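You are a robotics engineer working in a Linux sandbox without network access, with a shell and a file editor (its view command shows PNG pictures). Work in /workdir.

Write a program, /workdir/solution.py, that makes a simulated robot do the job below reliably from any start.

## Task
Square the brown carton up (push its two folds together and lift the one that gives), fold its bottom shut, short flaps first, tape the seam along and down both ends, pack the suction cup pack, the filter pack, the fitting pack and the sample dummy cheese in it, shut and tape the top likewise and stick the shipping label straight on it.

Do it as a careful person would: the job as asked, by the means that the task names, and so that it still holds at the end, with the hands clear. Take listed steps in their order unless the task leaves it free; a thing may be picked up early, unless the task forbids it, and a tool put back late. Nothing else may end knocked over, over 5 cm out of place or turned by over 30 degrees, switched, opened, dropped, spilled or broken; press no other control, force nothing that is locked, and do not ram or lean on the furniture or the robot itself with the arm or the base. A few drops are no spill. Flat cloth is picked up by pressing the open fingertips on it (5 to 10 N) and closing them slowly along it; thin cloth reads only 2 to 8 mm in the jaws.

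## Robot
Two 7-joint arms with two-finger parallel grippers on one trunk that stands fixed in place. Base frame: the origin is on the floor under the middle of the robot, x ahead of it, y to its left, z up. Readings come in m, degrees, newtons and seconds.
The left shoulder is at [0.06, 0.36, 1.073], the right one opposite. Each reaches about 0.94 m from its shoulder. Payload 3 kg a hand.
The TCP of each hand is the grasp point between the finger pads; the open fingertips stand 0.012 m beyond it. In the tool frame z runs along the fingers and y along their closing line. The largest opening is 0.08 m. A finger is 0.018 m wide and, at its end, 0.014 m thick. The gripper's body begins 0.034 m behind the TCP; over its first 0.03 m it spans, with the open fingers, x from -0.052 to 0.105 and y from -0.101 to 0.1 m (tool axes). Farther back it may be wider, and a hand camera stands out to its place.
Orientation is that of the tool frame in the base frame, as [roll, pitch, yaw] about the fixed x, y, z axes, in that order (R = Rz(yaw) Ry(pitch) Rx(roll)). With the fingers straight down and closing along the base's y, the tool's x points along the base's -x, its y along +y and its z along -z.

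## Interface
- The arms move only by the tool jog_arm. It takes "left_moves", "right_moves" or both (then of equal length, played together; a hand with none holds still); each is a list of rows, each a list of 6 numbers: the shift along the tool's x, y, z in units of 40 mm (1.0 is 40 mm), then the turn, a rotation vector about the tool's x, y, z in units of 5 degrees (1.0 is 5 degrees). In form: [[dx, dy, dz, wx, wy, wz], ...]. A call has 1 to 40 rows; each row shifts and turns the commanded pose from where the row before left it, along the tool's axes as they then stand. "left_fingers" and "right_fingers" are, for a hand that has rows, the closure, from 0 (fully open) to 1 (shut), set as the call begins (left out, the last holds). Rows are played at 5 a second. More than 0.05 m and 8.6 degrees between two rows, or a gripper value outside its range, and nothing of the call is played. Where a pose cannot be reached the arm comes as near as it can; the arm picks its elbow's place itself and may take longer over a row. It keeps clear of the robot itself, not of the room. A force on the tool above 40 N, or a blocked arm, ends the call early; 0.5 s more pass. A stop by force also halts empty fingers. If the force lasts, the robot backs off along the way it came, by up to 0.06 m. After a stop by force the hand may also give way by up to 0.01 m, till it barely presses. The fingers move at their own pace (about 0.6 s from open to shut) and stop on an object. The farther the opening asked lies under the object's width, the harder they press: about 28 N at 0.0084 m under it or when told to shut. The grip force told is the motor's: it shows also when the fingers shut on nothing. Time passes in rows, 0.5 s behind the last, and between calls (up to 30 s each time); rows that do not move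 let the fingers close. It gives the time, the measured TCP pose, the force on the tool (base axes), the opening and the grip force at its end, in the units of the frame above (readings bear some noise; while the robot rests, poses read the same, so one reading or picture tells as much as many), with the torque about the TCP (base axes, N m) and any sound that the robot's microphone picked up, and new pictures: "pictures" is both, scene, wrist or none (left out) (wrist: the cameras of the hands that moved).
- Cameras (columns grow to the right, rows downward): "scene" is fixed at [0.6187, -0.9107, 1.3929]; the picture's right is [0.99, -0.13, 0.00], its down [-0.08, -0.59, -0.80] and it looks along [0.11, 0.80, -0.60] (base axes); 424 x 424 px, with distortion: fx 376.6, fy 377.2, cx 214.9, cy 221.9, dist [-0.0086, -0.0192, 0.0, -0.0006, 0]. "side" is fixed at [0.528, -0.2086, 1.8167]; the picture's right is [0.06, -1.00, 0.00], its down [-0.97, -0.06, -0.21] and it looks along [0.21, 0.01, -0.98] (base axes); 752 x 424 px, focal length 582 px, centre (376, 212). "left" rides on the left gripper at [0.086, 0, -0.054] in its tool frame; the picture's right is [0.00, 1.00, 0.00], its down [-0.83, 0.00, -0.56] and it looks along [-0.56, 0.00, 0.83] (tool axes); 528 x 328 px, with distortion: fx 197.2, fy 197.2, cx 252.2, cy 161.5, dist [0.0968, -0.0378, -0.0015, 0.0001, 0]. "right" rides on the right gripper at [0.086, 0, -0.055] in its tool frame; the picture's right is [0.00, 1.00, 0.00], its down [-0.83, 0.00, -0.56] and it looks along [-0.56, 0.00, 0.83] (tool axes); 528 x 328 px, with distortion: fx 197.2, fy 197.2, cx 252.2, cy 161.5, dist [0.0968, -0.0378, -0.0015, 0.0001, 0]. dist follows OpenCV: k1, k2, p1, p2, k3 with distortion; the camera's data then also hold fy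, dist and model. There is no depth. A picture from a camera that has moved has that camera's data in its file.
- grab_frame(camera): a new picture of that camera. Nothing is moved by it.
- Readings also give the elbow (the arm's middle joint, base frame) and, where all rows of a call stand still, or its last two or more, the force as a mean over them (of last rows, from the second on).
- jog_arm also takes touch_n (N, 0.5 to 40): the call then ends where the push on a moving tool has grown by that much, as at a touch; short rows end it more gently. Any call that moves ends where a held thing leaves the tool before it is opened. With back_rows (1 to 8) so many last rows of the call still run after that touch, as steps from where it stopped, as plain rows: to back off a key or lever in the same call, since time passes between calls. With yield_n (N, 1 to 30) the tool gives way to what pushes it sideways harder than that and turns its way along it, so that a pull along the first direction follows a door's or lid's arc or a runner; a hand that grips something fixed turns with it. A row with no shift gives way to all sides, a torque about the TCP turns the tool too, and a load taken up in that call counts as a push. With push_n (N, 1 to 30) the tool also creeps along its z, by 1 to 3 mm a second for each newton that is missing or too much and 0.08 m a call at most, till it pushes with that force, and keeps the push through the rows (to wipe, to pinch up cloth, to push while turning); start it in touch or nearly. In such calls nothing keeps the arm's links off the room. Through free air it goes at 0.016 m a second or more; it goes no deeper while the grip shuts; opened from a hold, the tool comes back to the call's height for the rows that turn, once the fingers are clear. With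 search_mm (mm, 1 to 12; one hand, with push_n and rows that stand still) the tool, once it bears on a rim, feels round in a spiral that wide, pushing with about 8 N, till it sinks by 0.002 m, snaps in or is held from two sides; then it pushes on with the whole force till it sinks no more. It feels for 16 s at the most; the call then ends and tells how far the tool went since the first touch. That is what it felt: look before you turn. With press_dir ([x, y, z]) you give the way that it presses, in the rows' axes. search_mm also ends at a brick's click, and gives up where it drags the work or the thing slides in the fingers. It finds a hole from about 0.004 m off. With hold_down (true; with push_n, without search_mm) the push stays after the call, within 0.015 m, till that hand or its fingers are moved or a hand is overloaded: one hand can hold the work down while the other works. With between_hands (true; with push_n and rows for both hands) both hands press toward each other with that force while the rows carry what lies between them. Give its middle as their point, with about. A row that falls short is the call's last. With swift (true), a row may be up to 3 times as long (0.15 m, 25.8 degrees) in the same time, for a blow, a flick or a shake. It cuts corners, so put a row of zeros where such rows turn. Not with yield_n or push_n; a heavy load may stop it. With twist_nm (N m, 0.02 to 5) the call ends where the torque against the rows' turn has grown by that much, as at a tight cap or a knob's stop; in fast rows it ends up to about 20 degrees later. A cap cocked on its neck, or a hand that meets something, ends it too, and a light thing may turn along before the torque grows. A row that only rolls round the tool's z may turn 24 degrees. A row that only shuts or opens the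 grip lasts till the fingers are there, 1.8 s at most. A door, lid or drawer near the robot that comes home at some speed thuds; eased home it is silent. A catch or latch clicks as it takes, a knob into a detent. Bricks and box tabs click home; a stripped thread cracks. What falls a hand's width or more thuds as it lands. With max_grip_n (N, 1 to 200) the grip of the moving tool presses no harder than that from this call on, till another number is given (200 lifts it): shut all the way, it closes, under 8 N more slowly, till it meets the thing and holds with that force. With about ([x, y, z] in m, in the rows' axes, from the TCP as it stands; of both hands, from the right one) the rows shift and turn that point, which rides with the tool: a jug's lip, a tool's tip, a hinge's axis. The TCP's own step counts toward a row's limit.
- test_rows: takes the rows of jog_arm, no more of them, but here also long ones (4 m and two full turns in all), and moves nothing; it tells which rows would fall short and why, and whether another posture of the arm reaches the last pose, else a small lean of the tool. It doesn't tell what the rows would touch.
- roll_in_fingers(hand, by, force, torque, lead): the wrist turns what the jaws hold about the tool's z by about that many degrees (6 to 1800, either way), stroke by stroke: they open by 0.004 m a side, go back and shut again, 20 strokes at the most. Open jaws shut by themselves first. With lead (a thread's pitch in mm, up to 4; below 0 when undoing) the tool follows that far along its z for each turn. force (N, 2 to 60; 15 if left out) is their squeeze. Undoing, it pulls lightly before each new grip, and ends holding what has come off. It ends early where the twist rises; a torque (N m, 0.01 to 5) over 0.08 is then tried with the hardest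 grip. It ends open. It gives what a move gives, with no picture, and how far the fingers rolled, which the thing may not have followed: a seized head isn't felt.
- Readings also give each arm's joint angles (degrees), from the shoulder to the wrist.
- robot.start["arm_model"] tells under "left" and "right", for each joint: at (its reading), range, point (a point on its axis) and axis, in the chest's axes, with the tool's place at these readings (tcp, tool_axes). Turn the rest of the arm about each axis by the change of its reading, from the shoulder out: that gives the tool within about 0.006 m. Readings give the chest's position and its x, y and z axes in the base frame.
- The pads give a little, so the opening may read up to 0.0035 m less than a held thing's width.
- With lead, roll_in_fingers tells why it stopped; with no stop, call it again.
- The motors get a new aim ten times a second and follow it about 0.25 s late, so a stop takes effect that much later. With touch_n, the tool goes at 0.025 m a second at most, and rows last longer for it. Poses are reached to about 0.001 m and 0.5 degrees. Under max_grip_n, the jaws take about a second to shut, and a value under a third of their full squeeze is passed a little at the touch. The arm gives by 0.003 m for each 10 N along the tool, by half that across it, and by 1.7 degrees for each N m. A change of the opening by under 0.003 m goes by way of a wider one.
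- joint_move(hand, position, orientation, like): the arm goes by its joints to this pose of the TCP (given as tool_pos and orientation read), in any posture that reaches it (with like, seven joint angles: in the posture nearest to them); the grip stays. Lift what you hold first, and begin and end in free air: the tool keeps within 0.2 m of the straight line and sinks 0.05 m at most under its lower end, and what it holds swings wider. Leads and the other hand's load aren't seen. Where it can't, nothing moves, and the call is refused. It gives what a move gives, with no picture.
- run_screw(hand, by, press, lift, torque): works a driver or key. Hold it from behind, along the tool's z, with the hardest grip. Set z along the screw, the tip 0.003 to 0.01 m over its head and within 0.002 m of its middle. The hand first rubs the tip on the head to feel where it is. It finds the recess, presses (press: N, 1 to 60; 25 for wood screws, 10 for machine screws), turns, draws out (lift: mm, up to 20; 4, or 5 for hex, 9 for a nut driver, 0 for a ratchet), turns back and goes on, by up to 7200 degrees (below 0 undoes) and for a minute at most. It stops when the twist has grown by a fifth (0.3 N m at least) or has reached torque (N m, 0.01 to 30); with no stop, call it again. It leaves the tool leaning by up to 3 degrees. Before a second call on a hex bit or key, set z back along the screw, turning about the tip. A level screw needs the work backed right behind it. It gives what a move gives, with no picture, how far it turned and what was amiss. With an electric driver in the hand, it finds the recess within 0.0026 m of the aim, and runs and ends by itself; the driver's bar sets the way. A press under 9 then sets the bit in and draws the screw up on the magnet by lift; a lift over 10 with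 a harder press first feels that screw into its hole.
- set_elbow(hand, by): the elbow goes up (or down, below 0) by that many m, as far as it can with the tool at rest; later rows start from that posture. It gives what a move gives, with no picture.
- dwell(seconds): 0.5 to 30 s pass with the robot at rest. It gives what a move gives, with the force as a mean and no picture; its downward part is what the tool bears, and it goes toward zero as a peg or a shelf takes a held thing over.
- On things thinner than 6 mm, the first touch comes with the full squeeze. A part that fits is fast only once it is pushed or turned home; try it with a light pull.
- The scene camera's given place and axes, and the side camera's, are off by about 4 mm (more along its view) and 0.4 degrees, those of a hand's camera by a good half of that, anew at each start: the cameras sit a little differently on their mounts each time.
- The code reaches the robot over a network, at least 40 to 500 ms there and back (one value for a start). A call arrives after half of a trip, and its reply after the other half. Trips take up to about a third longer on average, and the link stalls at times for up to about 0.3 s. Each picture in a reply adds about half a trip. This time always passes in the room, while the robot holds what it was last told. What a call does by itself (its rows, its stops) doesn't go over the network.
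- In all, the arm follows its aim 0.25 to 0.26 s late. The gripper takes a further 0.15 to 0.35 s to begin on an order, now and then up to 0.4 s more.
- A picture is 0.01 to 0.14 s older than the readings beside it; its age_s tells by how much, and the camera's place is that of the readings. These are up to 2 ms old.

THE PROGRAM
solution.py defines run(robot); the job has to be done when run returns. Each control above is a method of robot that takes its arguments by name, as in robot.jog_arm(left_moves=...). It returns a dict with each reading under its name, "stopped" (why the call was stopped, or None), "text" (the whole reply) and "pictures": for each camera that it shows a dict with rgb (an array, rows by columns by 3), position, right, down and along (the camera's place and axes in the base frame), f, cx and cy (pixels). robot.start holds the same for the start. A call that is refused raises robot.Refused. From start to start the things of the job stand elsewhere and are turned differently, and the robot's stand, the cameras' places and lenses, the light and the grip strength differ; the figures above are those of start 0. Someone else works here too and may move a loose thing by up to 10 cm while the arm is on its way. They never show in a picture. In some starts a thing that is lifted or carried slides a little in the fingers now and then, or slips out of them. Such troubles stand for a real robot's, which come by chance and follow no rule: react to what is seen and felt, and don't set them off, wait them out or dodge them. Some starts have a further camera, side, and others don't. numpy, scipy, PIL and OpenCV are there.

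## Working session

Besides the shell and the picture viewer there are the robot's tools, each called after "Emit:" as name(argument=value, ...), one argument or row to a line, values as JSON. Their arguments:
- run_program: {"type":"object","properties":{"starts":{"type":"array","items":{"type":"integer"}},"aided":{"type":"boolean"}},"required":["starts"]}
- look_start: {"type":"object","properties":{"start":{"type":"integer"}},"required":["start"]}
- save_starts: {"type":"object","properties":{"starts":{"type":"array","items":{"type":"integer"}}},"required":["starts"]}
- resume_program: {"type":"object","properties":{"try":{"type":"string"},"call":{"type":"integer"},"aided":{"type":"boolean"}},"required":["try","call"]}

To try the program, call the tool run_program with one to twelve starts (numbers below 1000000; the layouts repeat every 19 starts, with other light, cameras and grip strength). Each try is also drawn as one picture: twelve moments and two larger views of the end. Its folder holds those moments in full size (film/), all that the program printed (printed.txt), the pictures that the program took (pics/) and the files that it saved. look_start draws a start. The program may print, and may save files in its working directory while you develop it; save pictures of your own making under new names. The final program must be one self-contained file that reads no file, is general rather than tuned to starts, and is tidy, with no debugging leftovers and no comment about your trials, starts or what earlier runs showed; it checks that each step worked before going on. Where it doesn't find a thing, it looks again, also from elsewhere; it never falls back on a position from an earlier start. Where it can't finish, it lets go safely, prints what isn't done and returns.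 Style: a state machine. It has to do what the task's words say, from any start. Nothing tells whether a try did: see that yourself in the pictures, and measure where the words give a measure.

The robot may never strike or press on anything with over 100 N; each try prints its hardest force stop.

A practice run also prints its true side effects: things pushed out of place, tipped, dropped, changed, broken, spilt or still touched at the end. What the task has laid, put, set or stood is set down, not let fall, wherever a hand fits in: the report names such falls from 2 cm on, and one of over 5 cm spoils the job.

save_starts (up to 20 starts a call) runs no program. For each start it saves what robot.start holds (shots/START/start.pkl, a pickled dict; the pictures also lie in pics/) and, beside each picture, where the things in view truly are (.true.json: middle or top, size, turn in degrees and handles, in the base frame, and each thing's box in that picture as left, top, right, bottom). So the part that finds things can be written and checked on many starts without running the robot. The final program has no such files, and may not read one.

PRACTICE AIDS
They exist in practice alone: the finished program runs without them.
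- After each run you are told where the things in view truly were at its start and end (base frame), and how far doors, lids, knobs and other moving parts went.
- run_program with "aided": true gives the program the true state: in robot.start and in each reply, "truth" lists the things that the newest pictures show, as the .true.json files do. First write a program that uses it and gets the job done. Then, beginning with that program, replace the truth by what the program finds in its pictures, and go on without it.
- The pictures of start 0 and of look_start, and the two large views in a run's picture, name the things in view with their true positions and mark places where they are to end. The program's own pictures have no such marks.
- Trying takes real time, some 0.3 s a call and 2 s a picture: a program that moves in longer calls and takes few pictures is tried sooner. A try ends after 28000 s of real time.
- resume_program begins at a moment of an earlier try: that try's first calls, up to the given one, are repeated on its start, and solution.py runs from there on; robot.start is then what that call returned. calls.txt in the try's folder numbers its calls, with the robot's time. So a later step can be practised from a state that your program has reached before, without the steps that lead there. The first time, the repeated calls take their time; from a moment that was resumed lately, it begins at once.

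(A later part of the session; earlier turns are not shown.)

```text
truly, at the start (base frame, m): brown carton middle [0.765, -0.155, 0.742], turned -90.0 degrees; suction cup pack middle [0.804, 0.127, 0.758], turned -67.0 degrees; brown carton inside top [0.723, -0.155, 0.818], turned -90.0 degrees; filter pack middle [0.618, 0.145, 0.76], turned 139.0 degrees; fitting pack middle [0.732, 0.249, 0.754], turned -126.0 degrees; sample dummy cheese middle [0.737, 0.01, 0.758], turned -75.0 degrees; shipping label middle [0.92, 0.115, 0.815], turned -90.0 degrees; brown carton back bottom flap middle [0.679, -0.305, 0.751], turned to 0.0 degrees (shut 90.0, open 0.0); brown carton front bottom flap middle [0.679, -0.155, 0.742], turned to 0.0 degrees (shut 90.0, open 0.0); brown carton left bottom flap middle [0.683, -0.125, 0.748], turned to 0.0 degrees (shut 90.0, open 0.0); brown carton back wall middle [0.765, -0.305, 0.751], turned to 178.0 degrees (shut 90.0, open 0.0); brown carton left wall middle [0.765, -0.125, 0.748], turned to 2.0 degrees (shut 90.0, open 0.0); brown carton back top flap middle [0.851, -0.305, 0.751], turned to 0.0 degrees (shut 90.0, open 0.0); brown carton left top flap middle [0.847, -0.125, 0.748], turned to 0.0 degrees (shut 90.0, open 0.0); brown carton front top flap middle [0.851, -0.155, 0.742], turned to 0.0 degrees (shut 90.0, open 0.0)
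truly, at the end (base frame, m): brown carton middle [0.701, -0.288, 0.79], turned 179.0 degrees; suction cup pack middle [0.747, -0.211, 0.765], turned 178.0 degrees; brown carton inside top [0.703, -0.211, 0.748], turned 179.0 degrees; filter pack middle [0.666, -0.211, 0.767], turned -176.0 degrees; fitting pack middle [0.66, -0.208, 0.801], turned -1.0 degrees; sample dummy cheese middle [0.741, -0.211, 0.801], turned -22.0 degrees; shipping label middle [0.692, -0.24, 0.84], turned -92.0 degrees; blue tape gun middle [0.793, -0.585, 0.769], turned 11.0 degrees; label feeder middle [0.946, 0.115, 0.777], turned -90.0 degrees; brown carton back top flap middle [0.7, -0.172, 0.838], turned to 90.0 degrees (shut 90.0, open 0.0); brown carton front top flap middle [0.702, -0.249, 0.838], turned to 90.1 degrees (shut 90.0, open 0.0); brown carton back wall middle [0.701, -0.134, 0.79], turned to 91.3 degrees (shut 90.0, open 0.0)
truly, parts that move: brown carton back bottom flap turns from 90 (shut) to 0 (open) degrees: 0 at the start, -107.4 to 90.3 on the way, 90 at the end; brown carton front bottom flap turns from 90 (shut) to 0 (open) degrees: 0 at the start, -109.6 to 90.3 on the way, 90 at the end; brown carton left bottom flap turns from 90 (shut) to 0 (open) degrees: 0 at the start, -5.6 to 109.1 on the way, 89.7 at the end; brown carton back wall turns from 90 (shut) to 0 (open) degrees: 178 at the start, 45 to 178 on the way, 91.3 at the end; brown carton left wall turns from 90 (shut) to 0 (open) degrees: 2 at the start, 2 to 135 on the way, 88.7 at the end; brown carton back top flap turns from 90 (shut) to 0 (open) degrees: 0 at the start, -108.8 to 90.3 on the way, 90 at the end; brown carton left top flap turns from 90 (shut) to 0 (open) degrees: 0 at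 the start, 0 to 98.7 on the way, 89.8 at the end; brown carton front top flap turns from 90 (shut) to 0 (open) degrees: 0 at the start, -107.9 to 90.3 on the way, 90.1 at the end
pack: stopped in row 4 (left hand): the held thing left the tool; the commanded pose is now the measured one
return_gun: stopped in row 3 (right hand): the held thing left the tool; the commanded pose is now the measured one
The job is done.

start 157: the program ran to its end; ended at 1071 s after 495 calls; force stops 7, the hardest at 40 N; side effects: none; picture: runs/068_start157/film.png
truly, at the start (base frame, m): brown carton middle [0.792, -0.294, 0.742], turned -117.0 degrees; suction cup pack middle [0.705, -0.096, 0.758], turned 110.0 degrees; brown carton inside top [0.754, -0.275, 0.818], turned -117.0 degrees; filter pack middle [0.836, -0.098, 0.76], turned -46.0 degrees; fitting pack middle [0.708, 0.104, 0.754], turned 67.0 degrees; sample dummy cheese middle [0.659, 0.009, 0.758], turned -37.0 degrees; shipping label middle [0.825, 0.05, 0.815], turned -64.0 degrees; brown carton back bottom flap middle [0.648, -0.389, 0.751], turned to 0.0 degrees (shut 90.0, open 0.0); brown carton right bottom flap middle [0.638, -0.418, 0.744], turned to -0.0 degrees (shut 90.0, open 0.0); brown carton front bottom flap middle [0.715, -0.255, 0.742], turned to 0.0 degrees (shut 90.0, open 0.0); brown carton left bottom flap middle [0.732, -0.23, 0.748], turned to 0.0 degrees (shut 90.0, open 0.0); brown carton back wall middle [0.725, -0.428, 0.751], turned to 178.0 degrees (shut 90.0, open 0.0); brown carton left wall middle [0.805, -0.267, 0.748], turned to 2.0 degrees (shut 90.0, open 0.0)
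truly, at the end (base frame, m): brown carton middle [0.697, -0.287, 0.79], turned -179.0 degrees; suction cup pack middle [0.686, 0.207, 0.758], turned 27.0 degrees; brown carton inside top [0.696, -0.21, 0.748], turned -179.0 degrees; filter pack middle [0.634, 0.133, 0.76], turned -23.0 degrees; fitting pack middle [0.708, 0.104, 0.754], turned 67.0 degrees; sample dummy cheese middle [0.659, 0.009, 0.758], turned -37.0 degrees; shipping label middle [0.825, 0.05, 0.815], turned -64.0 degrees; brown carton front top flap middle [0.697, -0.318, 0.86], turned to -54.8 degrees (shut 90.0, open 0.0); brown carton back top flap middle [0.689, -0.102, 0.86], turned to -54.4 degrees (shut 90.0, open 0.0); label feeder middle [0.849, 0.061, 0.777], turned -64.0 degrees; blue tape gun middle [0.833, -0.7, 0.769], turned -3.0 degrees; brown carton back wall middle [0.689, -0.133, 0.79], turned to 92.2 degrees (shut 90.0, open 0.0); brown carton right top flap middle [0.586, -0.211, 0.872], turned to -0.0 degrees (shut 90.0, open 0.0)
truly, parts that move: brown carton back bottom flap turns from 90 (shut) to 0 (open) degrees: 0 at the start, -108.1 to 90.3 on the way, 90.1 at the end; brown carton right bottom flap turns from 90 (shut) to 0 (open) degrees: -0 at the start, -1.5 to 108.3 on the way, 89.8 at the end; brown carton front bottom flap turns from 90 (shut) to 0 (open) degrees: 0 at the start, -110 to 90.3 on the way, 90.1 at the end; brown carton left bottom flap turns from 90 (shut) to 0 (open) degrees: 0 at the start, -5.5 to 108 on the way, 89.8 at the end; brown carton back wall turns from 90 (shut) to 0 (open) degrees: 178 at the start, 45 to 178 on the way, 92.2 at the end; brown carton left wall turns from 90 (shut) to 0 (open) degrees: 2 at the start, 2 to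 135 on the way, 87.8 at the end; brown carton back top flap turns from 90 (shut) to 0 (open) degrees: 0 at the start, -108.5 to 1.7 on the way, -54.4 at the end; brown carton left top flap turns from 90 (shut) to 0 (open) degrees: 0 at the start, 0 to 0 on the way, 0 at the end
clear_room: the left hand's jaws read 0.000 m instead of 0.046 m
pack: stopped in row 2 (left hand): the force on the tool passed its limit at 40 N (the readings are from after the stop); the commanded pose is now the measured one
pack: stopped in row 11 (left hand): the force on the tool passed its limit at 40 N (the readings are from after the stop); the commanded pose is now the measured one
pack: stopped in row 4 (left hand): the force on the tool passed its limit at 40 N (the readings are from after the stop); the commanded pose is now the measured one
pack: stopped in row 7 (left hand): the force on the tool passed its limit at 40 N (the readings are from after the stop); the commanded pose is now the measured one
pack: stopped in row 2 (left hand): the force on the tool passed its limit at 40 N (the readings are from after the stop); the commanded pose is now the measured one
pack: stopped in row 2 (left hand): the force on the tool passed its limit at 40 N (the readings are from after the stop); the commanded pose is now the measured one
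pack: stopped in row 7 (left hand): the force on the tool passed its limit at 40 N (the readings are from after the stop); the commanded pose is now the measured one
pack: packing makes no headway
pack: packing makes no headway
Not done: pack the suction cup pack; pack the filter pack; pack the fitting pack; pack the sample dummy cheese; shut and tape its top; stick the label on

start 158: the program ran to its end; ended at 1034 s after 408 calls; force stops 0; side effects: none; picture: runs/068_start158/film.png
truly, at the start (base frame, m): brown carton middle [0.665, -0.257, 0.742], turned -95.0 degrees; suction cup pack middle [0.634, -0.067, 0.758], turned 103.0 degrees; brown carton inside top [0.623, -0.254, 0.818], turned -95.0 degrees; filter pack middle [0.664, 0.062, 0.76], turned -31.0 degrees; fitting pack middle [0.847, 0.071, 0.754], turned 32.0 degrees; sample dummy cheese middle [0.689, 0.159, 0.758], turned 175.0 degrees; shipping label middle [0.824, -0.052, 0.815], turned -95.0 degrees; brown carton back bottom flap middle [0.566, -0.399, 0.751], turned to 0.0 degrees (shut 90.0, open 0.0); brown carton back wall middle [0.653, -0.407, 0.751], turned to 178.0 degrees (shut 90.0, open 0.0); brown carton right bottom flap middle [0.568, -0.43, 0.744], turned to -0.0 degrees (shut 90.0, open 0.0); brown carton right wall middle [0.65, -0.437, 0.744], turned to 2.0 degrees (shut 90.0, open 0.0); brown carton front bottom flap middle [0.579, -0.25, 0.742], turned to 0.0 degrees (shut 90.0, open 0.0); brown carton back top flap middle [0.739, -0.414, 0.751], turned to 0.0 degrees (shut 90.0, open 0.0); brown carton left bottom flap middle [0.585, -0.22, 0.748], turned to 0.0 degrees (shut 90.0, open 0.0); brown carton left wall middle [0.668,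 -0.227, 0.748], turned to 2.0 degrees (shut 90.0, open 0.0); brown carton front top flap middle [0.751, -0.265, 0.742], turned to 0.0 degrees (shut 90.0, open 0.0)
truly, at the end (base frame, m): brown carton middle [0.691, -0.325, 0.79], turned 180.0 degrees; suction cup pack middle [0.739, -0.249, 0.765], turned 180.0 degrees; brown carton inside top [0.692, -0.248, 0.748], turned 180.0 degrees; filter pack middle [0.659, -0.247, 0.767], turned -179.0 degrees; fitting pack middle [0.645, -0.248, 0.801], turned -180.0 degrees; sample dummy cheese middle [0.726, -0.248, 0.801], turned 138.0 degrees; shipping label middle [0.684, -0.276, 0.84], turned -90.0 degrees; blue tape gun middle [0.804, -0.735, 0.769], turned 2.0 degrees; brown carton front top flap middle [0.692, -0.287, 0.838], turned to 90.1 degrees (shut 90.0, open 0.0); label feeder middle [0.85, -0.054, 0.777], turned -95.0 degrees
truly, parts that move: brown carton back bottom flap turns from 90 (shut) to 0 (open) degrees: 0 at the start, -108.5 to 90.3 on the way, 90 at the end; brown carton back wall turns from 90 (shut) to 0 (open) degrees: 178 at the start, 45 to 178 on the way, 92.5 at the end; brown carton right bottom flap turns from 90 (shut) to 0 (open) degrees: -0 at the start, -1.7 to 112.5 on the way, 89.7 at the end; brown carton right wall turns from 90 (shut) to 0 (open) degrees: 2 at the start, 2 to 135 on the way, 87.5 at the end; brown carton front bottom flap turns from 90 (shut) to 0 (open) degrees: 0 at the start, -109.4 to 90.3 on the way, 90 at the end; brown carton back top flap turns from 90 (shut) to 0 (open) degrees: 0 at the start, -106.4 to 90.3 on the way, 90 at the end; brown carton left bottom flap turns from 90 (shut) to 0 (open) degrees: 0 at the start, -4.7 to 107.8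 on the way, 89.7 at the end; brown carton left wall turns from 90 (shut) to 0 (open) degrees: 2 at the start, 2 to 135 on the way, 87.5 at the end
The job is done.

start 159: the program ran to its end; ended at 991 s after 386 calls; force stops 0; side effects: none; picture: runs/068_start159/film.png
truly, at the start (base frame, m): brown carton middle [0.704, -0.207, 0.742], turned -58.0 degrees; suction cup pack middle [0.599, 0.212, 0.758], turned 96.0 degrees; brown carton inside top [0.668, -0.229, 0.818], turned -58.0 degrees; filter pack middle [0.658, -0.037, 0.76], turned 18.0 degrees; fitting pack middle [0.664, 0.085, 0.754], turned -16.0 degrees; sample dummy cheese middle [0.765, 0.033, 0.758], turned 11.0 degrees; shipping label middle [0.894, 0.159, 0.815], turned -115.0 degrees; brown carton left bottom flap middle [0.618, -0.225, 0.748], turned to 0.0 degrees (shut 90.0, open 0.0); brown carton front bottom flap middle [0.631, -0.253, 0.742], turned to 0.0 degrees (shut 90.0, open 0.0); brown carton left wall middle [0.688, -0.181, 0.748], turned to 2.0 degrees (shut 90.0, open 0.0); brown carton back bottom flap middle [0.711, -0.379, 0.751], turned to 0.0 degrees (shut 90.0, open 0.0); brown carton back wall middle [0.784, -0.333, 0.751], turned to 178.0 degrees (shut 90.0, open 0.0); brown carton right bottom flap middle [0.73, -0.403, 0.744], turned to -0.0 degrees (shut 90.0, open 0.0); brown carton left top flap middle [0.757, -0.137, 0.748], turned to 0.0 degrees (shut 90.0, open 0.0); brown carton front top flap middle [0.777, -0.16, 0.742], turned to 0.0 degrees (shut 90.0, open 0.0); brown carton right wall middle [0.8, -0.359, 0.744], turned to 2.0 degrees (shut 90.0, open 0.0)
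truly, at the end (base frame, m): brown carton middle [0.706, -0.287, 0.79], turned 178.0 degrees; suction cup pack middle [0.757, -0.213, 0.765], turned -2.0 degrees; brown carton inside top [0.709, -0.21, 0.748], turned 178.0 degrees; filter pack middle [0.664, -0.205, 0.767], turned 178.0 degrees; fitting pack middle [0.665, -0.207, 0.801], turned -2.0 degrees; sample dummy cheese middle [0.751, -0.209, 0.801], turned 55.0 degrees; shipping label middle [0.7, -0.238, 0.84], turned -93.0 degrees; blue tape gun middle [0.759, -0.591, 0.769], turned 0.0 degrees; label feeder middle [0.917, 0.148, 0.777], turned -115.0 degrees; brown carton back top flap middle [0.706, -0.171, 0.838], turned to 90.0 degrees (shut 90.0, open 0.0); brown carton back wall middle [0.707, -0.133, 0.79], turned to 92.0 degrees (shut 90.0, open 0.0); brown carton front top flap middle [0.707, -0.249, 0.838], turned to 90.1 degrees (shut 90.0, open 0.0)
truly, parts that move: brown carton left bottom flap turns from 90 (shut) to 0 (open) degrees: 0 at the start, -4.7 to 106 on the way, 89.7 at the end; brown carton front bottom flap turns from 90 (shut) to 0 (open) degrees: 0 at the start, -111.2 to 90.3 on the way, 90 at the end; brown carton left wall turns from 90 (shut) to 0 (open) degrees: 2 at the start, 2 to 134.7 on the way, 88 at the end; brown carton back bottom flap turns from 90 (shut) to 0 (open) degrees: 0 at the start, -107.2 to 90.3 on the way, 90 at the end; brown carton back wall turns from 90 (shut) to 0 (open) degrees: 178 at the start, 45.3 to 178 on the way, 92 at the end; brown carton right bottom flap turns from 90 (shut) to 0 (open) degrees: -0 at the start, -1.8 to 110.1 on the way, 89.7 at the end; brown carton left top flap turns from 90 (shut) to 0 (open) degrees: 0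 at the start, 0 to 96.3 on the way, 89.8 at the end; brown carton front top flap turns from 90 (shut) to 0 (open) degrees: 0 at the start, -109 to 90.3 on the way, 90.1 at the end
pack: stopped in row 8 (right hand): the held thing left the tool; the commanded pose is now the measured one
The job is done.

start 160: the program ran to its end; ended at 941 s after 399 calls; force stops 0; side effects: none; picture: runs/068_start160/film.png
truly, at the start (base frame, m): brown carton middle [0.665, -0.262, 0.742], turned -52.0 degrees; suction cup pack middle [0.64, 0.188, 0.758], turned -123.0 degrees; brown carton inside top [0.631, -0.287, 0.818], turned -52.0 degrees; filter pack middle [0.684, 0.03, 0.76], turned 83.0 degrees; fitting pack middle [0.778, 0.196, 0.754], turned 148.0 degrees; sample dummy cheese middle [0.794, -0.097, 0.758], turned 168.0 degrees; shipping label middle [0.852, 0.049, 0.815], turned -98.0 degrees; brown carton left bottom flap middle [0.581, -0.288, 0.748], turned to 0.0 degrees (shut 90.0, open 0.0); brown carton front bottom flap middle [0.596, -0.314, 0.742], turned to 0.0 degrees (shut 90.0, open 0.0); brown carton back bottom flap middle [0.688, -0.433, 0.751], turned to 0.0 degrees (shut 90.0, open 0.0); brown carton left wall middle [0.646, -0.238, 0.748], turned to 2.0 degrees (shut 90.0, open 0.0); label feeder middle [0.878, 0.045, 0.777], turned -98.0 degrees; brown carton back wall middle [0.756, -0.38, 0.751], turned to 178.0 degrees (shut 90.0, open 0.0); brown carton left top flap middle [0.712, -0.187, 0.748], turned to 0.0 degrees (shut 90.0, open 0.0); brown carton front top flap middle [0.733, -0.209, 0.742], turned to 0.0 degrees (shut 90.0, open 0.0); brown carton back top flap middle [0.824, -0.328, 0.751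], turned to 0.0 degrees (shut 90.0, open 0.0)
truly, at the end (base frame, m): brown carton middle [0.696, -0.278, 0.79], turned 177.0 degrees; brown carton inside top [0.7, -0.201, 0.748], turned 177.0 degrees; filter pack middle [0.654, -0.2, 0.767], turned -3.0 degrees; fitting pack middle [0.657, -0.195, 0.801], turned -3.0 degrees; sample dummy cheese middle [0.736, -0.201, 0.801], turned 99.0 degrees; shipping label middle [0.689, -0.229, 0.84], turned -93.0 degrees; blue tape gun middle [0.765, -0.62, 0.769], turned 12.0 degrees; label feeder middle [0.878, 0.045, 0.777], turned -98.0 degrees; brown carton back top flap middle [0.696, -0.162, 0.838], turned to 90.1 degrees (shut 90.0, open 0.0); brown carton back wall middle [0.698, -0.124, 0.79], turned to 92.5 degrees (shut 90.0, open 0.0); brown carton front top flap middle [0.698, -0.24, 0.838], turned to 90.1 degrees (shut 90.0, open 0.0)
truly, parts that move: brown carton left bottom flap turns from 90 (shut) to 0 (open) degrees: 0 at the start, -4.1 to 108 on the way, 89.7 at the end; brown carton front bottom flap turns from 90 (shut) to 0 (open) degrees: 0 at the start, -111.7 to 90.3 on the way, 90 at the end; brown carton back bottom flap turns from 90 (shut) to 0 (open) degrees: 0 at the start, -107.1 to 90.3 on the way, 90 at the end; brown carton left wall turns from 90 (shut) to 0 (open) degrees: 2 at the start, 2 to 135 on the way, 87.5 at the end; brown carton back wall turns from 90 (shut) to 0 (open) degrees: 178 at the start, 45 to 178 on the way, 92.5 at the end; brown carton left top flap turns from 90 (shut) to 0 (open) degrees: 0 at the start, 0 to 97.4 on the way, 89.8 at the end; brown carton front top flap turns from 90 (shut) to 0 (open) degrees: 0 at the start, -105.9 to 90.3 on the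 way, 90.1 at the end; brown carton back top flap turns from 90 (shut) to 0 (open) degrees: 0 at the start, -111.8 to 90.3 on the way, 90.1 at the end
The job is done.

start 161: the program ran to its end; ended at 886 s after 369 calls; force stops 0; side effects: none; picture: runs/068_start161/film.png
truly, at the start (base frame, m): brown carton middle [0.695, -0.123, 0.742], turned -72.0 degrees; suction cup pack middle [0.607, 0.221, 0.758], turned -87.0 degrees; brown carton inside top [0.654, -0.136, 0.818], turned -72.0 degrees; filter pack middle [0.799, 0.219, 0.76], turned -42.0 degrees; fitting pack middle [0.731, 0.108, 0.754], turned -4.0 degrees; sample dummy cheese middle [0.602, 0.067, 0.758], turned -93.0 degrees; shipping label middle [0.907, 0.152, 0.815], turned -114.0 degrees; brown carton back bottom flap middle [0.659, -0.292, 0.751], turned to 0.0 degrees (shut 90.0, open 0.0); brown carton front bottom flap middle [0.612, -0.15, 0.742], turned to 0.0 degrees (shut 90.0, open 0.0); brown carton left bottom flap middle [0.607, -0.12, 0.748], turned to 0.0 degrees (shut 90.0, open 0.0); brown carton back wall middle [0.741, -0.266, 0.751], turned to 178.0 degrees (shut 90.0, open 0.0); brown carton left wall middle [0.685, -0.095, 0.748], turned to 2.0 degrees (shut 90.0, open 0.0); brown carton back top flap middle [0.823, -0.239, 0.751], turned to 0.0 degrees (shut 90.0, open 0.0); brown carton front top flap middle [0.777, -0.096, 0.742], turned to 0.0 degrees (shut 90.0, open 0.0); brown carton left top flap middle [0.764, -0.069, 0.748], turned to 0.0 degrees (shut 90.0, open 0.0); blue tape gun middle [0.756, -0.486, 0.769], turned 17.0 degrees
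truly, at the end (base frame, m): brown carton middle [0.695, -0.266, 0.79], turned 180.0 degrees; suction cup pack middle [0.74, -0.188, 0.765], turned 179.0 degrees; brown carton inside top [0.696, -0.189, 0.748], turned 180.0 degrees; filter pack middle [0.656, -0.186, 0.767], turned 0.0 degrees; fitting pack middle [0.65, -0.188, 0.801], turned 179.0 degrees; sample dummy cheese middle [0.732, -0.189, 0.801], turned -154.0 degrees; shipping label middle [0.689, -0.216, 0.84], turned -91.0 degrees; blue tape gun middle [0.755, -0.487, 0.769], turned 17.0 degrees; label feeder middle [0.93, 0.141, 0.777], turned -114.0 degrees; brown carton back top flap middle [0.691, -0.15, 0.838], turned to 90.0 degrees (shut 90.0, open 0.0); brown carton back wall middle [0.692, -0.112, 0.79], turned to 91.9 degrees (shut 90.0, open 0.0); small round dummy cheese middle [0.718, -0.882, 0.771], turned -69.0 degrees; small round dummy cheese middle [0.801, -0.882, 0.771], turned 153.0 degrees; brown carton front top flap middle [0.696, -0.227, 0.838], turned to 90.1 degrees (shut 90.0, open 0.0)
truly, parts that move: brown carton back bottom flap turns from 90 (shut) to 0 (open) degrees: 0 at the start, -107 to 90.3 on the way, 90 at the end; brown carton front bottom flap turns from 90 (shut) to 0 (open) degrees: 0 at the start, -109.2 to 90.3 on the way, 90 at the end; brown carton left bottom flap turns from 90 (shut) to 0 (open) degrees: 0 at the start, -4.8 to 107.8 on the way, 89.7 at the end; brown carton back wall turns from 90 (shut) to 0 (open) degrees: 178 at the start, 45.6 to 178 on the way, 91.9 at the end; brown carton left wall turns from 90 (shut) to 0 (open) degrees: 2 at the start, 2 to 134.4 on the way, 88.1 at the end; brown carton back top flap turns from 90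 (shut) to 0 (open) degrees: 0 at the start, -109.4 to 90.3 on the way, 90 at the end; brown carton front top flap turns from 90 (shut) to 0 (open) degrees: 0 at the start, -109.4 to 90.3 on the way, 90.1 at the end; brown carton left top flap turns from 90 (shut) to 0 (open) degrees: 0 at the start, 0 to 96.9 on the way, 89.8 at the end
The job is done.

start 162: the program ran to its end; ended at 1015 s after 410 calls; force stops 0; side effects: none; picture: runs/068_start162/film.png
truly, at the start (base frame, m): brown carton middle [0.691, -0.274, 0.742], turned -76.0 degrees; suction cup pack middle [0.808, 0.021, 0.758], turned -81.0 degrees; brown carton inside top [0.65, -0.284, 0.818], turned -76.0 degrees; filter pack middle [0.668, -0.082, 0.76], turned 155.0 degrees; fitting pack middle [0.733, 0.198, 0.754], turned -6.0 degrees; sample dummy cheese middle [0.707, -0.002, 0.758], turned 12.0 degrees; shipping label middle [0.92, -0.097, 0.815], turned -50.0 degrees; brown carton left bottom flap middle [0.604, -0.264, 0.748], turned to 0.0 degrees (shut 90.0, open 0.0); brown carton front bottom flap middle [0.607, -0.294, 0.742], turned to 0.0 degrees (shut 90.0, open 0.0); brown carton back bottom flap middle [0.643, -0.44, 0.751], turned to 0.0 degrees (shut 90.0, open 0.0); brown carton right bottom flap middle [0.654, -0.468, 0.744], turned to -0.0 degrees (shut 90.0, open 0.0); brown carton left wall middle [0.684, -0.245, 0.748], turned to 2.0 degrees (shut 90.0, open 0.0); brown carton back wall middle [0.727, -0.42, 0.751], turned to 178.0 degrees (shut 90.0, open 0.0); brown carton right wall middle [0.734, -0.449, 0.744], turned to 2.0 degrees (shut 90.0, open 0.0); brown carton left top flap middle [0.764, -0.225, 0.748], turned to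 0.0 degrees (shut 90.0, open 0.0); brown carton front top flap middle [0.775, -0.254, 0.742], turned to 0.0 degrees (shut 90.0, open 0.0)
truly, at the end (base frame, m): brown carton middle [0.695, -0.03, 0.79], turned 180.0 degrees; suction cup pack middle [0.742, 0.046, 0.765], turned 179.0 degrees; brown carton inside top [0.695, 0.047, 0.748], turned 180.0 degrees; filter pack middle [0.656, 0.048, 0.767], turned 179.0 degrees; fitting pack middle [0.651, 0.048, 0.801], turned 180.0 degrees; sample dummy cheese middle [0.733, 0.048, 0.801], turned 64.0 degrees; shipping label middle [0.687, 0.017, 0.84], turned -91.0 degrees; blue tape gun middle [0.783, -0.699, 0.769], turned 17.0 degrees; brown carton back top flap middle [0.691, 0.085, 0.838], turned to 89.9 degrees (shut 90.0, open 0.0); brown carton back wall middle [0.691, 0.123, 0.79], turned to 91.8 degrees (shut 90.0, open 0.0)
truly, parts that move: brown carton left bottom flap turns from 90 (shut) to 0 (open) degrees: 0 at the start, -5.4 to 108.2 on the way, 89.7 at the end; brown carton front bottom flap turns from 90 (shut) to 0 (open) degrees: 0 at the start, -109.9 to 90.3 on the way, 90 at the end; brown carton back bottom flap turns from 90 (shut) to 0 (open) degrees: 0 at the start, -107 to 90.3 on the way, 90 at the end; brown carton right bottom flap turns from 90 (shut) to 0 (open) degrees: -0 at the start, -2 to 109.7 on the way, 89.7 at the end; brown carton left wall turns from 90 (shut) to 0 (open) degrees: 2 at the start, 2 to 134.2 on the way, 88.2 at the end; brown carton back wall turns from 90 (shut) to 0 (open) degrees: 178 at the start, 45.8 to 178 on the way, 91.8 at the end; brown carton right wall turns from 90 (shut) to 0 (open) degrees: 2 at the start, 2 to 134.2 on the way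, 88.2 at the end; brown carton left top flap turns from 90 (shut) to 0 (open) degrees: 0 at the start, 0 to 100 on the way, 89.8 at the end
The job is done.

start 163: the program ran to its end; ended at 976 s after 405 calls; force stops 0; side effects: none; picture: runs/068_start163/film.png
truly, at the start (base frame, m): brown carton middle [0.686, -0.232, 0.742], turned -72.0 degrees; suction cup pack middle [0.781, 0.138, 0.758], turned 78.0 degrees; brown carton inside top [0.646, -0.245, 0.818], turned -72.0 degrees; filter pack middle [0.713, -0.043, 0.76], turned 80.0 degrees; fitting pack middle [0.865, -0.016, 0.754], turned 12.0 degrees; sample dummy cheese middle [0.652, 0.159, 0.758], turned -41.0 degrees; shipping label middle [0.89, 0.094, 0.815], turned -93.0 degrees; brown carton front bottom flap middle [0.604, -0.26, 0.742], turned to 0.0 degrees (shut 90.0, open 0.0); brown carton left bottom flap middle [0.599, -0.23, 0.748], turned to 0.0 degrees (shut 90.0, open 0.0); brown carton back bottom flap middle [0.652, -0.402, 0.751], turned to 0.0 degrees (shut 90.0, open 0.0); brown carton left wall middle [0.677, -0.204, 0.748], turned to 2.0 degrees (shut 90.0, open 0.0); brown carton back wall middle [0.734, -0.374, 0.751], turned to 178.0 degrees (shut 90.0, open 0.0); brown carton left top flap middle [0.755, -0.177, 0.748], turned to 0.0 degrees (shut 90.0, open 0.0); brown carton front top flap middle [0.768, -0.205, 0.742], turned to 0.0 degrees (shut 90.0, open 0.0); brown carton back top flap middle [0.816, -0.347, 0.751], turned to 0.0 degrees (shut 90.0, open 0.0); blue tape gun middle [0.775, -0.61, 0.769], turned -11.0 degrees
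truly, at the end (base frame, m): brown carton middle [0.703, -0.288, 0.79], turned 179.0 degrees; suction cup pack middle [0.751, -0.208, 0.765], turned -1.0 degrees; brown carton inside top [0.704, -0.211, 0.748], turned 179.0 degrees; filter pack middle [0.664, -0.209, 0.767], turned -1.0 degrees; fitting pack middle [0.661, -0.21, 0.801], turned 180.0 degrees; sample dummy cheese middle [0.739, -0.212, 0.801], turned -72.0 degrees; shipping label middle [0.696, -0.241, 0.84], turned -91.0 degrees; blue tape gun middle [0.775, -0.613, 0.769], turned -12.0 degrees; label feeder middle [0.916, 0.093, 0.777], turned -93.0 degrees; brown carton back top flap middle [0.699, -0.172, 0.838], turned to 90.0 degrees (shut 90.0, open 0.0); brown carton front top flap middle [0.704, -0.249, 0.838], turned to 90.1 degrees (shut 90.0, open 0.0); brown carton back wall middle [0.699, -0.134, 0.79], turned to 92.2 degrees (shut 90.0, open 0.0)
truly, parts that move: brown carton front bottom flap turns from 90 (shut) to 0 (open) degrees: 0 at the start, -106.9 to 90.3 on the way, 90 at the end; brown carton left bottom flap turns from 90 (shut) to 0 (open) degrees: 0 at the start, -5.5 to 107.1 on the way, 89.7 at the end; brown carton back bottom flap turns from 90 (shut) to 0 (open) degrees: 0 at the start, -109.1 to 90.3 on the way, 90 at the end; brown carton left wall turns from 90 (shut) to 0 (open) degrees: 2 at the start, 2 to 134.2 on the way, 87.8 at the end; brown carton back wall turns from 90 (shut) to 0 (open) degrees: 178 at the start, 45.8 to 178 on the way, 92.2 at the end; brown carton left top flap turns from 90 (shut) to 0 (open) degrees: 0 at the start, 0 to 96.7 on the way, 89.8 at the end; brown carton front top flap turns from 90 (shut) to 0 (open) degrees: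 0 at the start, -108.5 to 90.3 on the way, 90.1 at the end; brown carton back top flap turns from 90 (shut) to 0 (open) degrees: 0 at the start, -108.5 to 90.3 on the way, 90 at the end
The job is done.

start 164: the program ran to its end; ended at 898 s after 391 calls; force stops 0; side effects: none; picture: runs/068_start164/film.png
truly, at the start (base frame, m): brown carton middle [0.641, -0.248, 0.742], turned -76.0 degrees; suction cup pack middle [0.665, 0.19, 0.758], turned 158.0 degrees; brown carton inside top [0.601, -0.258, 0.818], turned -76.0 degrees; filter pack middle [0.655, -0.025, 0.76], turned -115.0 degrees; fitting pack middle [0.665, 0.095, 0.754], turned -35.0 degrees; sample dummy cheese middle [0.743, -0.059, 0.758], turned 159.0 degrees; shipping label middle [0.868, -0.027, 0.815], turned -95.0 degrees; brown carton back bottom flap middle [0.593, -0.414, 0.751], turned to 0.0 degrees (shut 90.0, open 0.0); brown carton front bottom flap middle [0.558, -0.269, 0.742], turned to 0.0 degrees (shut 90.0, open 0.0); brown carton right bottom flap middle [0.604, -0.443, 0.744], turned to -0.0 degrees (shut 90.0, open 0.0); brown carton left bottom flap middle [0.554, -0.238, 0.748], turned to 0.0 degrees (shut 90.0, open 0.0); brown carton back wall middle [0.677, -0.394, 0.751], turned to 178.0 degrees (shut 90.0, open 0.0); brown carton left wall middle [0.634, -0.219, 0.748], turned to 2.0 degrees (shut 90.0, open 0.0); brown carton back top flap middle [0.761, -0.373, 0.751], turned to 0.0 degrees (shut 90.0, open 0.0); brown carton front top flap middle [0.725, -0.227, 0.742], turned to 0.0 degrees (shut 90.0, open 0.0); brown carton left top flap middle [0.714, -0.199, 0.748], turned to 0.0 degrees (shut 90.0, open 0.0)
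truly, at the end (base frame, m): brown carton middle [0.699, -0.302, 0.79], turned 179.0 degrees; suction cup pack middle [0.746, -0.225, 0.765], turned 178.0 degrees; brown carton inside top [0.701, -0.226, 0.748], turned 179.0 degrees; filter pack middle [0.669, -0.223, 0.767], turned -180.0 degrees; fitting pack middle [0.656, -0.223, 0.801], turned -2.0 degrees; sample dummy cheese middle [0.738, -0.226, 0.801], turned 104.0 degrees; shipping label middle [0.688, -0.253, 0.84], turned -92.0 degrees; blue tape gun middle [0.757, -0.629, 0.769], turned -16.0 degrees; brown carton front top flap middle [0.7, -0.264, 0.838], turned to 90.1 degrees (shut 90.0, open 0.0); label feeder middle [0.894, -0.029, 0.777], turned -95.0 degrees; brown carton back wall middle [0.697, -0.149, 0.79], turned to 92.5 degrees (shut 90.0, open 0.0); brown carton back top flap middle [0.696, -0.187, 0.838], turned to 90.1 degrees (shut 90.0, open 0.0)
truly, parts that move: brown carton back bottom flap turns from 90 (shut) to 0 (open) degrees: 0 at the start, -114.8 to 90.3 on the way, 90 at the end; brown carton front bottom flap turns from 90 (shut) to 0 (open) degrees: 0 at the start, -105 to 90.3 on the way, 90 at the end; brown carton right bottom flap turns from 90 (shut) to 0 (open) degrees: -0 at the start, -1.8 to 111.5 on the way, 89.7 at the end; brown carton left bottom flap turns from 90 (shut) to 0 (open) degrees: 0 at the start, -4.9 to 108.7 on the way, 89.7 at the end; brown carton back wall turns from 90 (shut) to 0 (open) degrees: 178 at the start, 45 to 178 on the way, 92.5 at the end; brown carton left wall turns from 90 (shut) to 0 (open) degrees: 2 at the start, 2 to 135 on the way, 87.5 at the end; brown carton back top flap turns from 90 (shut) to 0 (open) degrees: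 0 at the start, -107.6 to 90.3 on the way, 90.1 at the end; brown carton front top flap turns from 90 (shut) to 0 (open) degrees: 0 at the start, -108.9 to 90.3 on the way, 90.1 at the end
pack: stopped in row 5 (right hand): the held thing left the tool; the commanded pose is now the measured one
The job is done.
```

```bash
cd /workdir && ls runs | tail -15 && wc -l src/*.py && cat runs/068_start157/printed.txt | tail -40
```

```text
067_start139
067_start144
067_start145
068_start153
068_start154
068_start155
068_start156
068_start157
068_start158
068_start159
068_start160
068_start161
068_start162
068_start163
068_start164
    48 src/dev0.py
   114 src/dev1.py
   272 src/p1_arms.py
   130 src/p2_shot.py
   312 src/p3_find.py
    62 src/p4_box.py
   388 src/p5_plan.py
  1149 src/p6_job.py
    23 src/t1.py
  2498 total
clear_room: the left hand's jaws read 0.000 m instead of 0.046 m
pack: stopped in row 2 (left hand): the force on the tool passed its limit at 40 N (the readings are from after the stop); the commanded pose is now the measured one
pack: stopped in row 11 (left hand): the force on the tool passed its limit at 40 N (the readings are from after the stop); the commanded pose is now the measured one
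pack: stopped in row 4 (left hand): the force on the tool passed its limit at 40 N (the readings are from after the stop); the commanded pose is now the measured one
pack: stopped in row 7 (left hand): the force on the tool passed its limit at 40 N (the readings are from after the stop); the commanded pose is now the measured one
pack: stopped in row 2 (left hand): the force on the tool passed its limit at 40 N (the readings are from after the stop); the commanded pose is now the measured one
pack: stopped in row 2 (left hand): the force on the tool passed its limit at 40 N (the readings are from after the stop); the commanded pose is now the measured one
pack: stopped in row 7 (left hand): the force on the tool passed its limit at 40 N (the readings are from after the stop); the commanded pose is now the measured one
pack: packing makes no headway
pack: packing makes no headway
Not done: pack the suction cup pack; pack the filter pack; pack the fitting pack; pack the sample dummy cheese; shut and tape its top; stick the label on
```

```bash
cd /workdir && grep -n "" runs/068_start157/log.txt | awk 'length<260' | sed -n '1,40p'; echo ...; grep -n "pack" runs/068_start157/log.txt | head -40; ls runs/068_start157
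```

```text
1:STATE survey call 0 t=0 13:13:19
2:# 1 survey:1481 t=1 L[0.415 0.584 1.081] F[0.9 -0.4 -0.7] w0.0803 g0 q[-30 -23 -2 141 -1 62 -31] R[0.438 -0.301 1.081] F[0.2 -0.1 -0.4] w0.0801 g0 q[5 -30 3 147 2 63 7]
3:# 2 survey:1483 t=4 R[0.663 -0.600 1.082] F[1.5 0.4 0.4] w0.0801 g0 q[-11 28 -12 76 0 90 -23]
4:# 3 survey:1483 t=7 L[0.663 0.180 1.081] F[0.1 0.1 0.3] w0.0803 g0 q[12 24 4 82 2 89 16]
5:# 4 look right ['g', 'survey']
6:# 5 look left ['g', 'survey']
7:# 6 travel:1365 t=10 R[0.661 -0.250 1.080] F[-0.1 -0.9 -0.4] w0.0801 g0 q[10 20 -0 87 3 87 9]
8:# 7 look right ['survey', 'look_from']
9:    find brown carton at 0.759 -0.361 yaw -117 score 1.25
10:# 8 travel:1365 t=14 R[0.762 -0.364 0.798] F[-0.6 0.6 0.1] w0.0801 g0 q[4 48 -5 89 5 44 23]
11:# 9 feel_table:1500 t=16 R[0.761 -0.362 0.765] F[0.1 0.0 -0.7] w0.0801 g0 q[4 52 -5 87 6 42 23] STOP touch
12:# 10 feel_table:1503 t=17 R[0.761 -0.361 0.866] F[0.0 -0.5 -0.2] w0.0801 g0 q[5 40 -6 90 5 50 24]
13:    find suction cup pack at 0.705 -0.097 yaw 110 score 0.81
14:    find filter pack at 0.809 -0.121 yaw 133 score 0.52
15:    tumbled filter pack (array([ 0.8366, -0.0996,  0.7397]), -38, 0.0, (0.062, 0.04, 0.042)) | true None None None
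16:    find fitting pack at 0.709 0.105 yaw 67 score 0.73
17:    find sample dummy cheese at 0.659 0.008 yaw 0 score 0.83
18:    find gun (array([ 0.741 , -0.7115,  0.7397]), np.float64(-2.5), 0.76) None
19:    find brown carton at 0.759 -0.361 yaw -117 score 1.25
20:    find shipping label at 0.826 0.050 yaw 27 score 0.59
21:STATE clear_room call 10 t=17 13:13:32
22:# 11 travel:1365 t=23 R[0.662 -0.603 1.080] F[0.0 -1.6 0.3] w0.0801 g0 q[-14 28 -9 76 -1 90 -22]
23:# 12 travel:1365 t=27 L[0.707 -0.097 0.859] F[-0.3 -0.3 0.1] w0.0803 g0 q[28 64 14 50 -14 68 -30]
24:# 13 look left ['shift_item', 'hover']
25:    find suction cup pack at 0.705 -0.096 yaw 110 score 0.85
26:# 14 travel_down:1551 t=28 L[0.704 -0.096 0.799] F[0.7 -0.8 0.7] w0.0678 g0 q[28 68 14 51 -14 62 -30]
27:# 15 reach_in:1389 t=30 L[0.704 -0.095 0.768] F[0.8 -0.6 0.3] w0.0678 g0 q[29 73 13 47 -14 62 -30]
28:# 16 pick:1545 t=33 L[0.704 -0.095 0.768] F[0.0 0.6 -0.2] w0.0000 g29 q[29 73 13 47 -14 62 -30]
29:PRINT clear_room: the left hand's jaws read 0.000 m instead of 0.046 m
30:# 17 open_and_rise:1347 t=34 R[0.662 -0.602 1.080] F[-0.1 0.1 0.9] w0.0801 g0 q[-14 28 -9 76 -1 90 -22]
31:# 18 open_and_rise:1347 t=36 L[0.704 -0.095 0.768] F[-0.1 -0.2 0.1] w0.0200 g0 q[29 73 13 47 -14 62 -30]
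32:# 19 open_and_rise:1349 t=37 L[0.704 -0.096 0.822] F[0.7 -0.4 -0.7] w0.0200 g0 q[28 66 14 51 -14 64 -30]
33:# 20 travel:1365 t=41 L[0.662 0.182 1.083] F[-0.6 0.6 0.0] w0.0200 g0 q[12 24 4 82 3 89 16]
34:STATE clear_room call 20 t=41 13:13:41
35:# 21 travel:1365 t=46 L[0.706 -0.098 0.858] F[-0.5 1.2 0.9] w0.0797 g0 q[29 64 14 50 -14 67 -30]
36:# 22 look left ['shift_item', 'hover']
37:    find suction cup pack at 0.751 -0.014 yaw 107 score 0.76
38:STATE clear_room call 22 t=46 13:13:44
39:# 23 travel:1365 t=51 L[0.663 0.553 1.078] F[-0.8 0.3 -0.4] w0.0797 g0 q[-11 25 -6 81 -2 88 -17]
40:# 24 travel:1365 t=55 R[0.834 -0.099 0.860] F[0.3 0.3 0.3] w0.0801 g0 q[13 63 9 53 -3 56 -34]
...
13:    find suction cup pack at 0.705 -0.097 yaw 110 score 0.81
14:    find filter pack at 0.809 -0.121 yaw 133 score 0.52
15:    tumbled filter pack (array([ 0.8366, -0.0996,  0.7397]), -38, 0.0, (0.062, 0.04, 0.042)) | true None None None
16:    find fitting pack at 0.709 0.105 yaw 67 score 0.73
25:    find suction cup pack at 0.705 -0.096 yaw 110 score 0.85
37:    find suction cup pack at 0.751 -0.014 yaw 107 score 0.76
42:    find filter pack at 0.837 -0.098 yaw 133 score 0.80
46:    find filter pack at 0.837 -0.098 yaw 133 score 0.81
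57:    find filter pack at 0.635 0.133 yaw 157 score 0.77
61:    find suction cup pack at 0.751 -0.014 yaw 107 score 0.83
69:    find suction cup pack at 0.724 -0.065 yaw 107 score 0.85
74:    find suction cup pack at 0.724 -0.065 yaw 107 score 0.85
86:    find suction cup pack at 0.708 0.205 yaw 25 score 0.84
279:STATE pack_top call 208 t=524 13:18:26
283:    find suction cup pack at 0.708 0.205 yaw 25 score 0.85
290:# 218 look left ['pack', 'shift_item']
291:    find suction cup pack at 0.749 0.216 yaw 25 score 0.84
292:STATE pack_top call 218 t=543 13:18:37
295:    find suction cup pack at 0.749 0.217 yaw 25 score 0.84
302:# 227 look left ['pack', 'shift_item']
303:    find suction cup pack at 0.700 0.214 yaw 25 score 0.85
304:STATE pack_top call 227 t=559 13:18:45
307:    find suction cup pack at 0.700 0.214 yaw 25 score 0.84
312:PRINT pack: stopped in row 2 (left hand): the force on the tool passed its limit at 40 N (the readings are from after the stop); the commanded pose is now the measured one
317:STATE check_packed_top call 237 t=578 13:18:54
321:    find suction cup pack NONE
322:    tumbled suction cup pack None | true None None None
323:    find suction cup pack NONE
324:    tumbled suction cup pack None | true None None None
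325:STATE pack_top call 239 t=581 13:18:57
329:    find suction cup pack at 0.702 0.214 yaw 25 score 0.84
336:# 249 look left ['pack', 'shift_item']
337:    find suction cup pack at 0.736 0.215 yaw 25 score 0.84
338:STATE pack_top call 249 t=602 13:19:07
341:    find suction cup pack at 0.736 0.215 yaw 25 score 0.84
348:# 258 look left ['pack', 'shift_item']
349:    find suction cup pack at 0.691 0.214 yaw 25 score 0.85
350:STATE pack_top call 258 t=618 13:19:16
353:    find suction cup pack at 0.691 0.214 yaw 25 score 0.85
358:PRINT pack: stopped in row 11 (left hand): the force on the tool passed its limit at 40 N (the readings are from after the stop); the commanded pose is now the measured one
calls.txt
film
film.png
log.txt
pics
printed.txt
shot_004_right.pkl
shot_005_left.pkl
shot_007_right.pkl
shot_013_left.pkl
shot_022_left.pkl
shot_025_right.pkl
shot_027_right.pkl
shot_037_right.pkl
shot_039_right.pkl
shot_046_right.pkl
shot_049_right.pkl
shot_060_right.pkl
shot_062_right.pkl
shot_069_right.pkl
shot_086_right.pkl
shot_097_right.pkl
shot_129_right.pkl
shot_131_right.pkl
shot_137_left.pkl
shot_139_left.pkl
shot_141_left.pkl
shot_186_right.pkl
shot_189_right.pkl
shot_191_right.pkl
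shot_194_right.pkl
shot_204_right.pkl
shot_211_left.pkl
shot_218_left.pkl
shot_220_left.pkl
shot_227_left.pkl
shot_229_left.pkl
shot_239_right.pkl
shot_242_left.pkl
shot_249_left.pkl
shot_251_left.pkl
shot_258_left.pkl
shot_260_left.pkl
shot_270_right.pkl
shot_273_left.pkl
shot_275_left.pkl
shot_282_left.pkl
shot_284_left.pkl
shot_291_left.pkl
shot_293_left.pkl
shot_300_left.pkl
shot_302_left.pkl
shot_309_left.pkl
shot_311_left.pkl
shot_318_left.pkl
shot_320_left.pkl
shot_327_left.pkl
shot_329_left.pkl
shot_336_left.pkl
shot_338_left.pkl
shot_345_left.pkl
shot_347_left.pkl
shot_354_left.pkl
shot_356_left.pkl
shot_363_left.pkl
shot_365_left.pkl
shot_372_left.pkl
shot_374_left.pkl
shot_381_left.pkl
shot_383_left.pkl
shot_393_right.pkl
shot_396_left.pkl
shot_406_right.pkl
shot_409_left.pkl
shot_411_left.pkl
shot_418_left.pkl
shot_420_left.pkl
shot_430_right.pkl
shot_433_left.pkl
shot_443_right.pkl
shot_446_left.pkl
shot_456_right.pkl
shot_459_left.pkl
shot_461_left.pkl
shot_468_left.pkl
shot_470_left.pkl
shot_477_left.pkl
shot_479_left.pkl
shot_486_left.pkl
shot_492_right.pkl
solution.py
state_000_survey.pkl
state_010_clear_room.pkl
state_020_clear_room.pkl
state_022_clear_room.pkl
state_025_clear_room.pkl
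state_037_clear_room.pkl
state_046_clear_room.pkl
state_060_clear_room.pkl
state_060_lay_straight.pkl
state_067_lay_straight.pkl
state_069_square_up.pkl
state_075_stand_up.pkl
state_083_true_up.pkl
state_094_true_up.pkl
state_097_spread_flaps.pkl
state_101_fold_short_flaps.pkl
state_113_fold_left_flap.pkl
state_119_fold_right_flap.pkl
state_123_hold_flaps.pkl
state_127_see_seam.pkl
state_129_take_gun.pkl
state_135_aim_gun.pkl
state_143_tape_far_half.pkl
state_157_shift_hold.pkl
state_160_tape_near_half.pkl
state_166_cut_tape.pkl
state_180_return_gun.pkl
state_186_check_tape.pkl
state_195_turn_over.pkl
state_202_see_again_top.pkl
state_204_spread_flaps_top.pkl
state_208_pack_top.pkl
state_218_pack_top.pkl
state_227_pack_top.pkl
state_237_check_packed_top.pkl
state_239_pack_top.pkl
state_249_pack_top.pkl
state_258_pack_top.pkl
state_268_check_packed_top.pkl
state_270_pack_top.pkl
state_273_pack_top.pkl
state_282_pack_top.pkl
state_291_pack_top.pkl
state_300_pack_top.pkl
state_309_pack_top.pkl
state_318_pack_top.pkl
state_327_pack_top.pkl
state_336_pack_top.pkl
state_345_pack_top.pkl
state_354_pack_top.pkl
state_363_pack_top.pkl
state_372_pack_top.pkl
state_381_pack_top.pkl
state_391_check_packed_top.pkl
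state_393_pack_top.pkl
state_404_check_packed_top.pkl
state_406_pack_top.pkl
state_409_pack_top.pkl
state_418_pack_top.pkl
state_428_check_packed_top.pkl
state_430_pack_top.pkl
state_441_check_packed_top.pkl
state_443_pack_top.pkl
state_454_check_packed_top.pkl
state_456_pack_top.pkl
state_459_pack_top.pkl
state_468_pack_top.pkl
state_477_pack_top.pkl
state_486_pack_top.pkl
state_490_check_packed_top.pkl
state_492_pack_top.pkl
```

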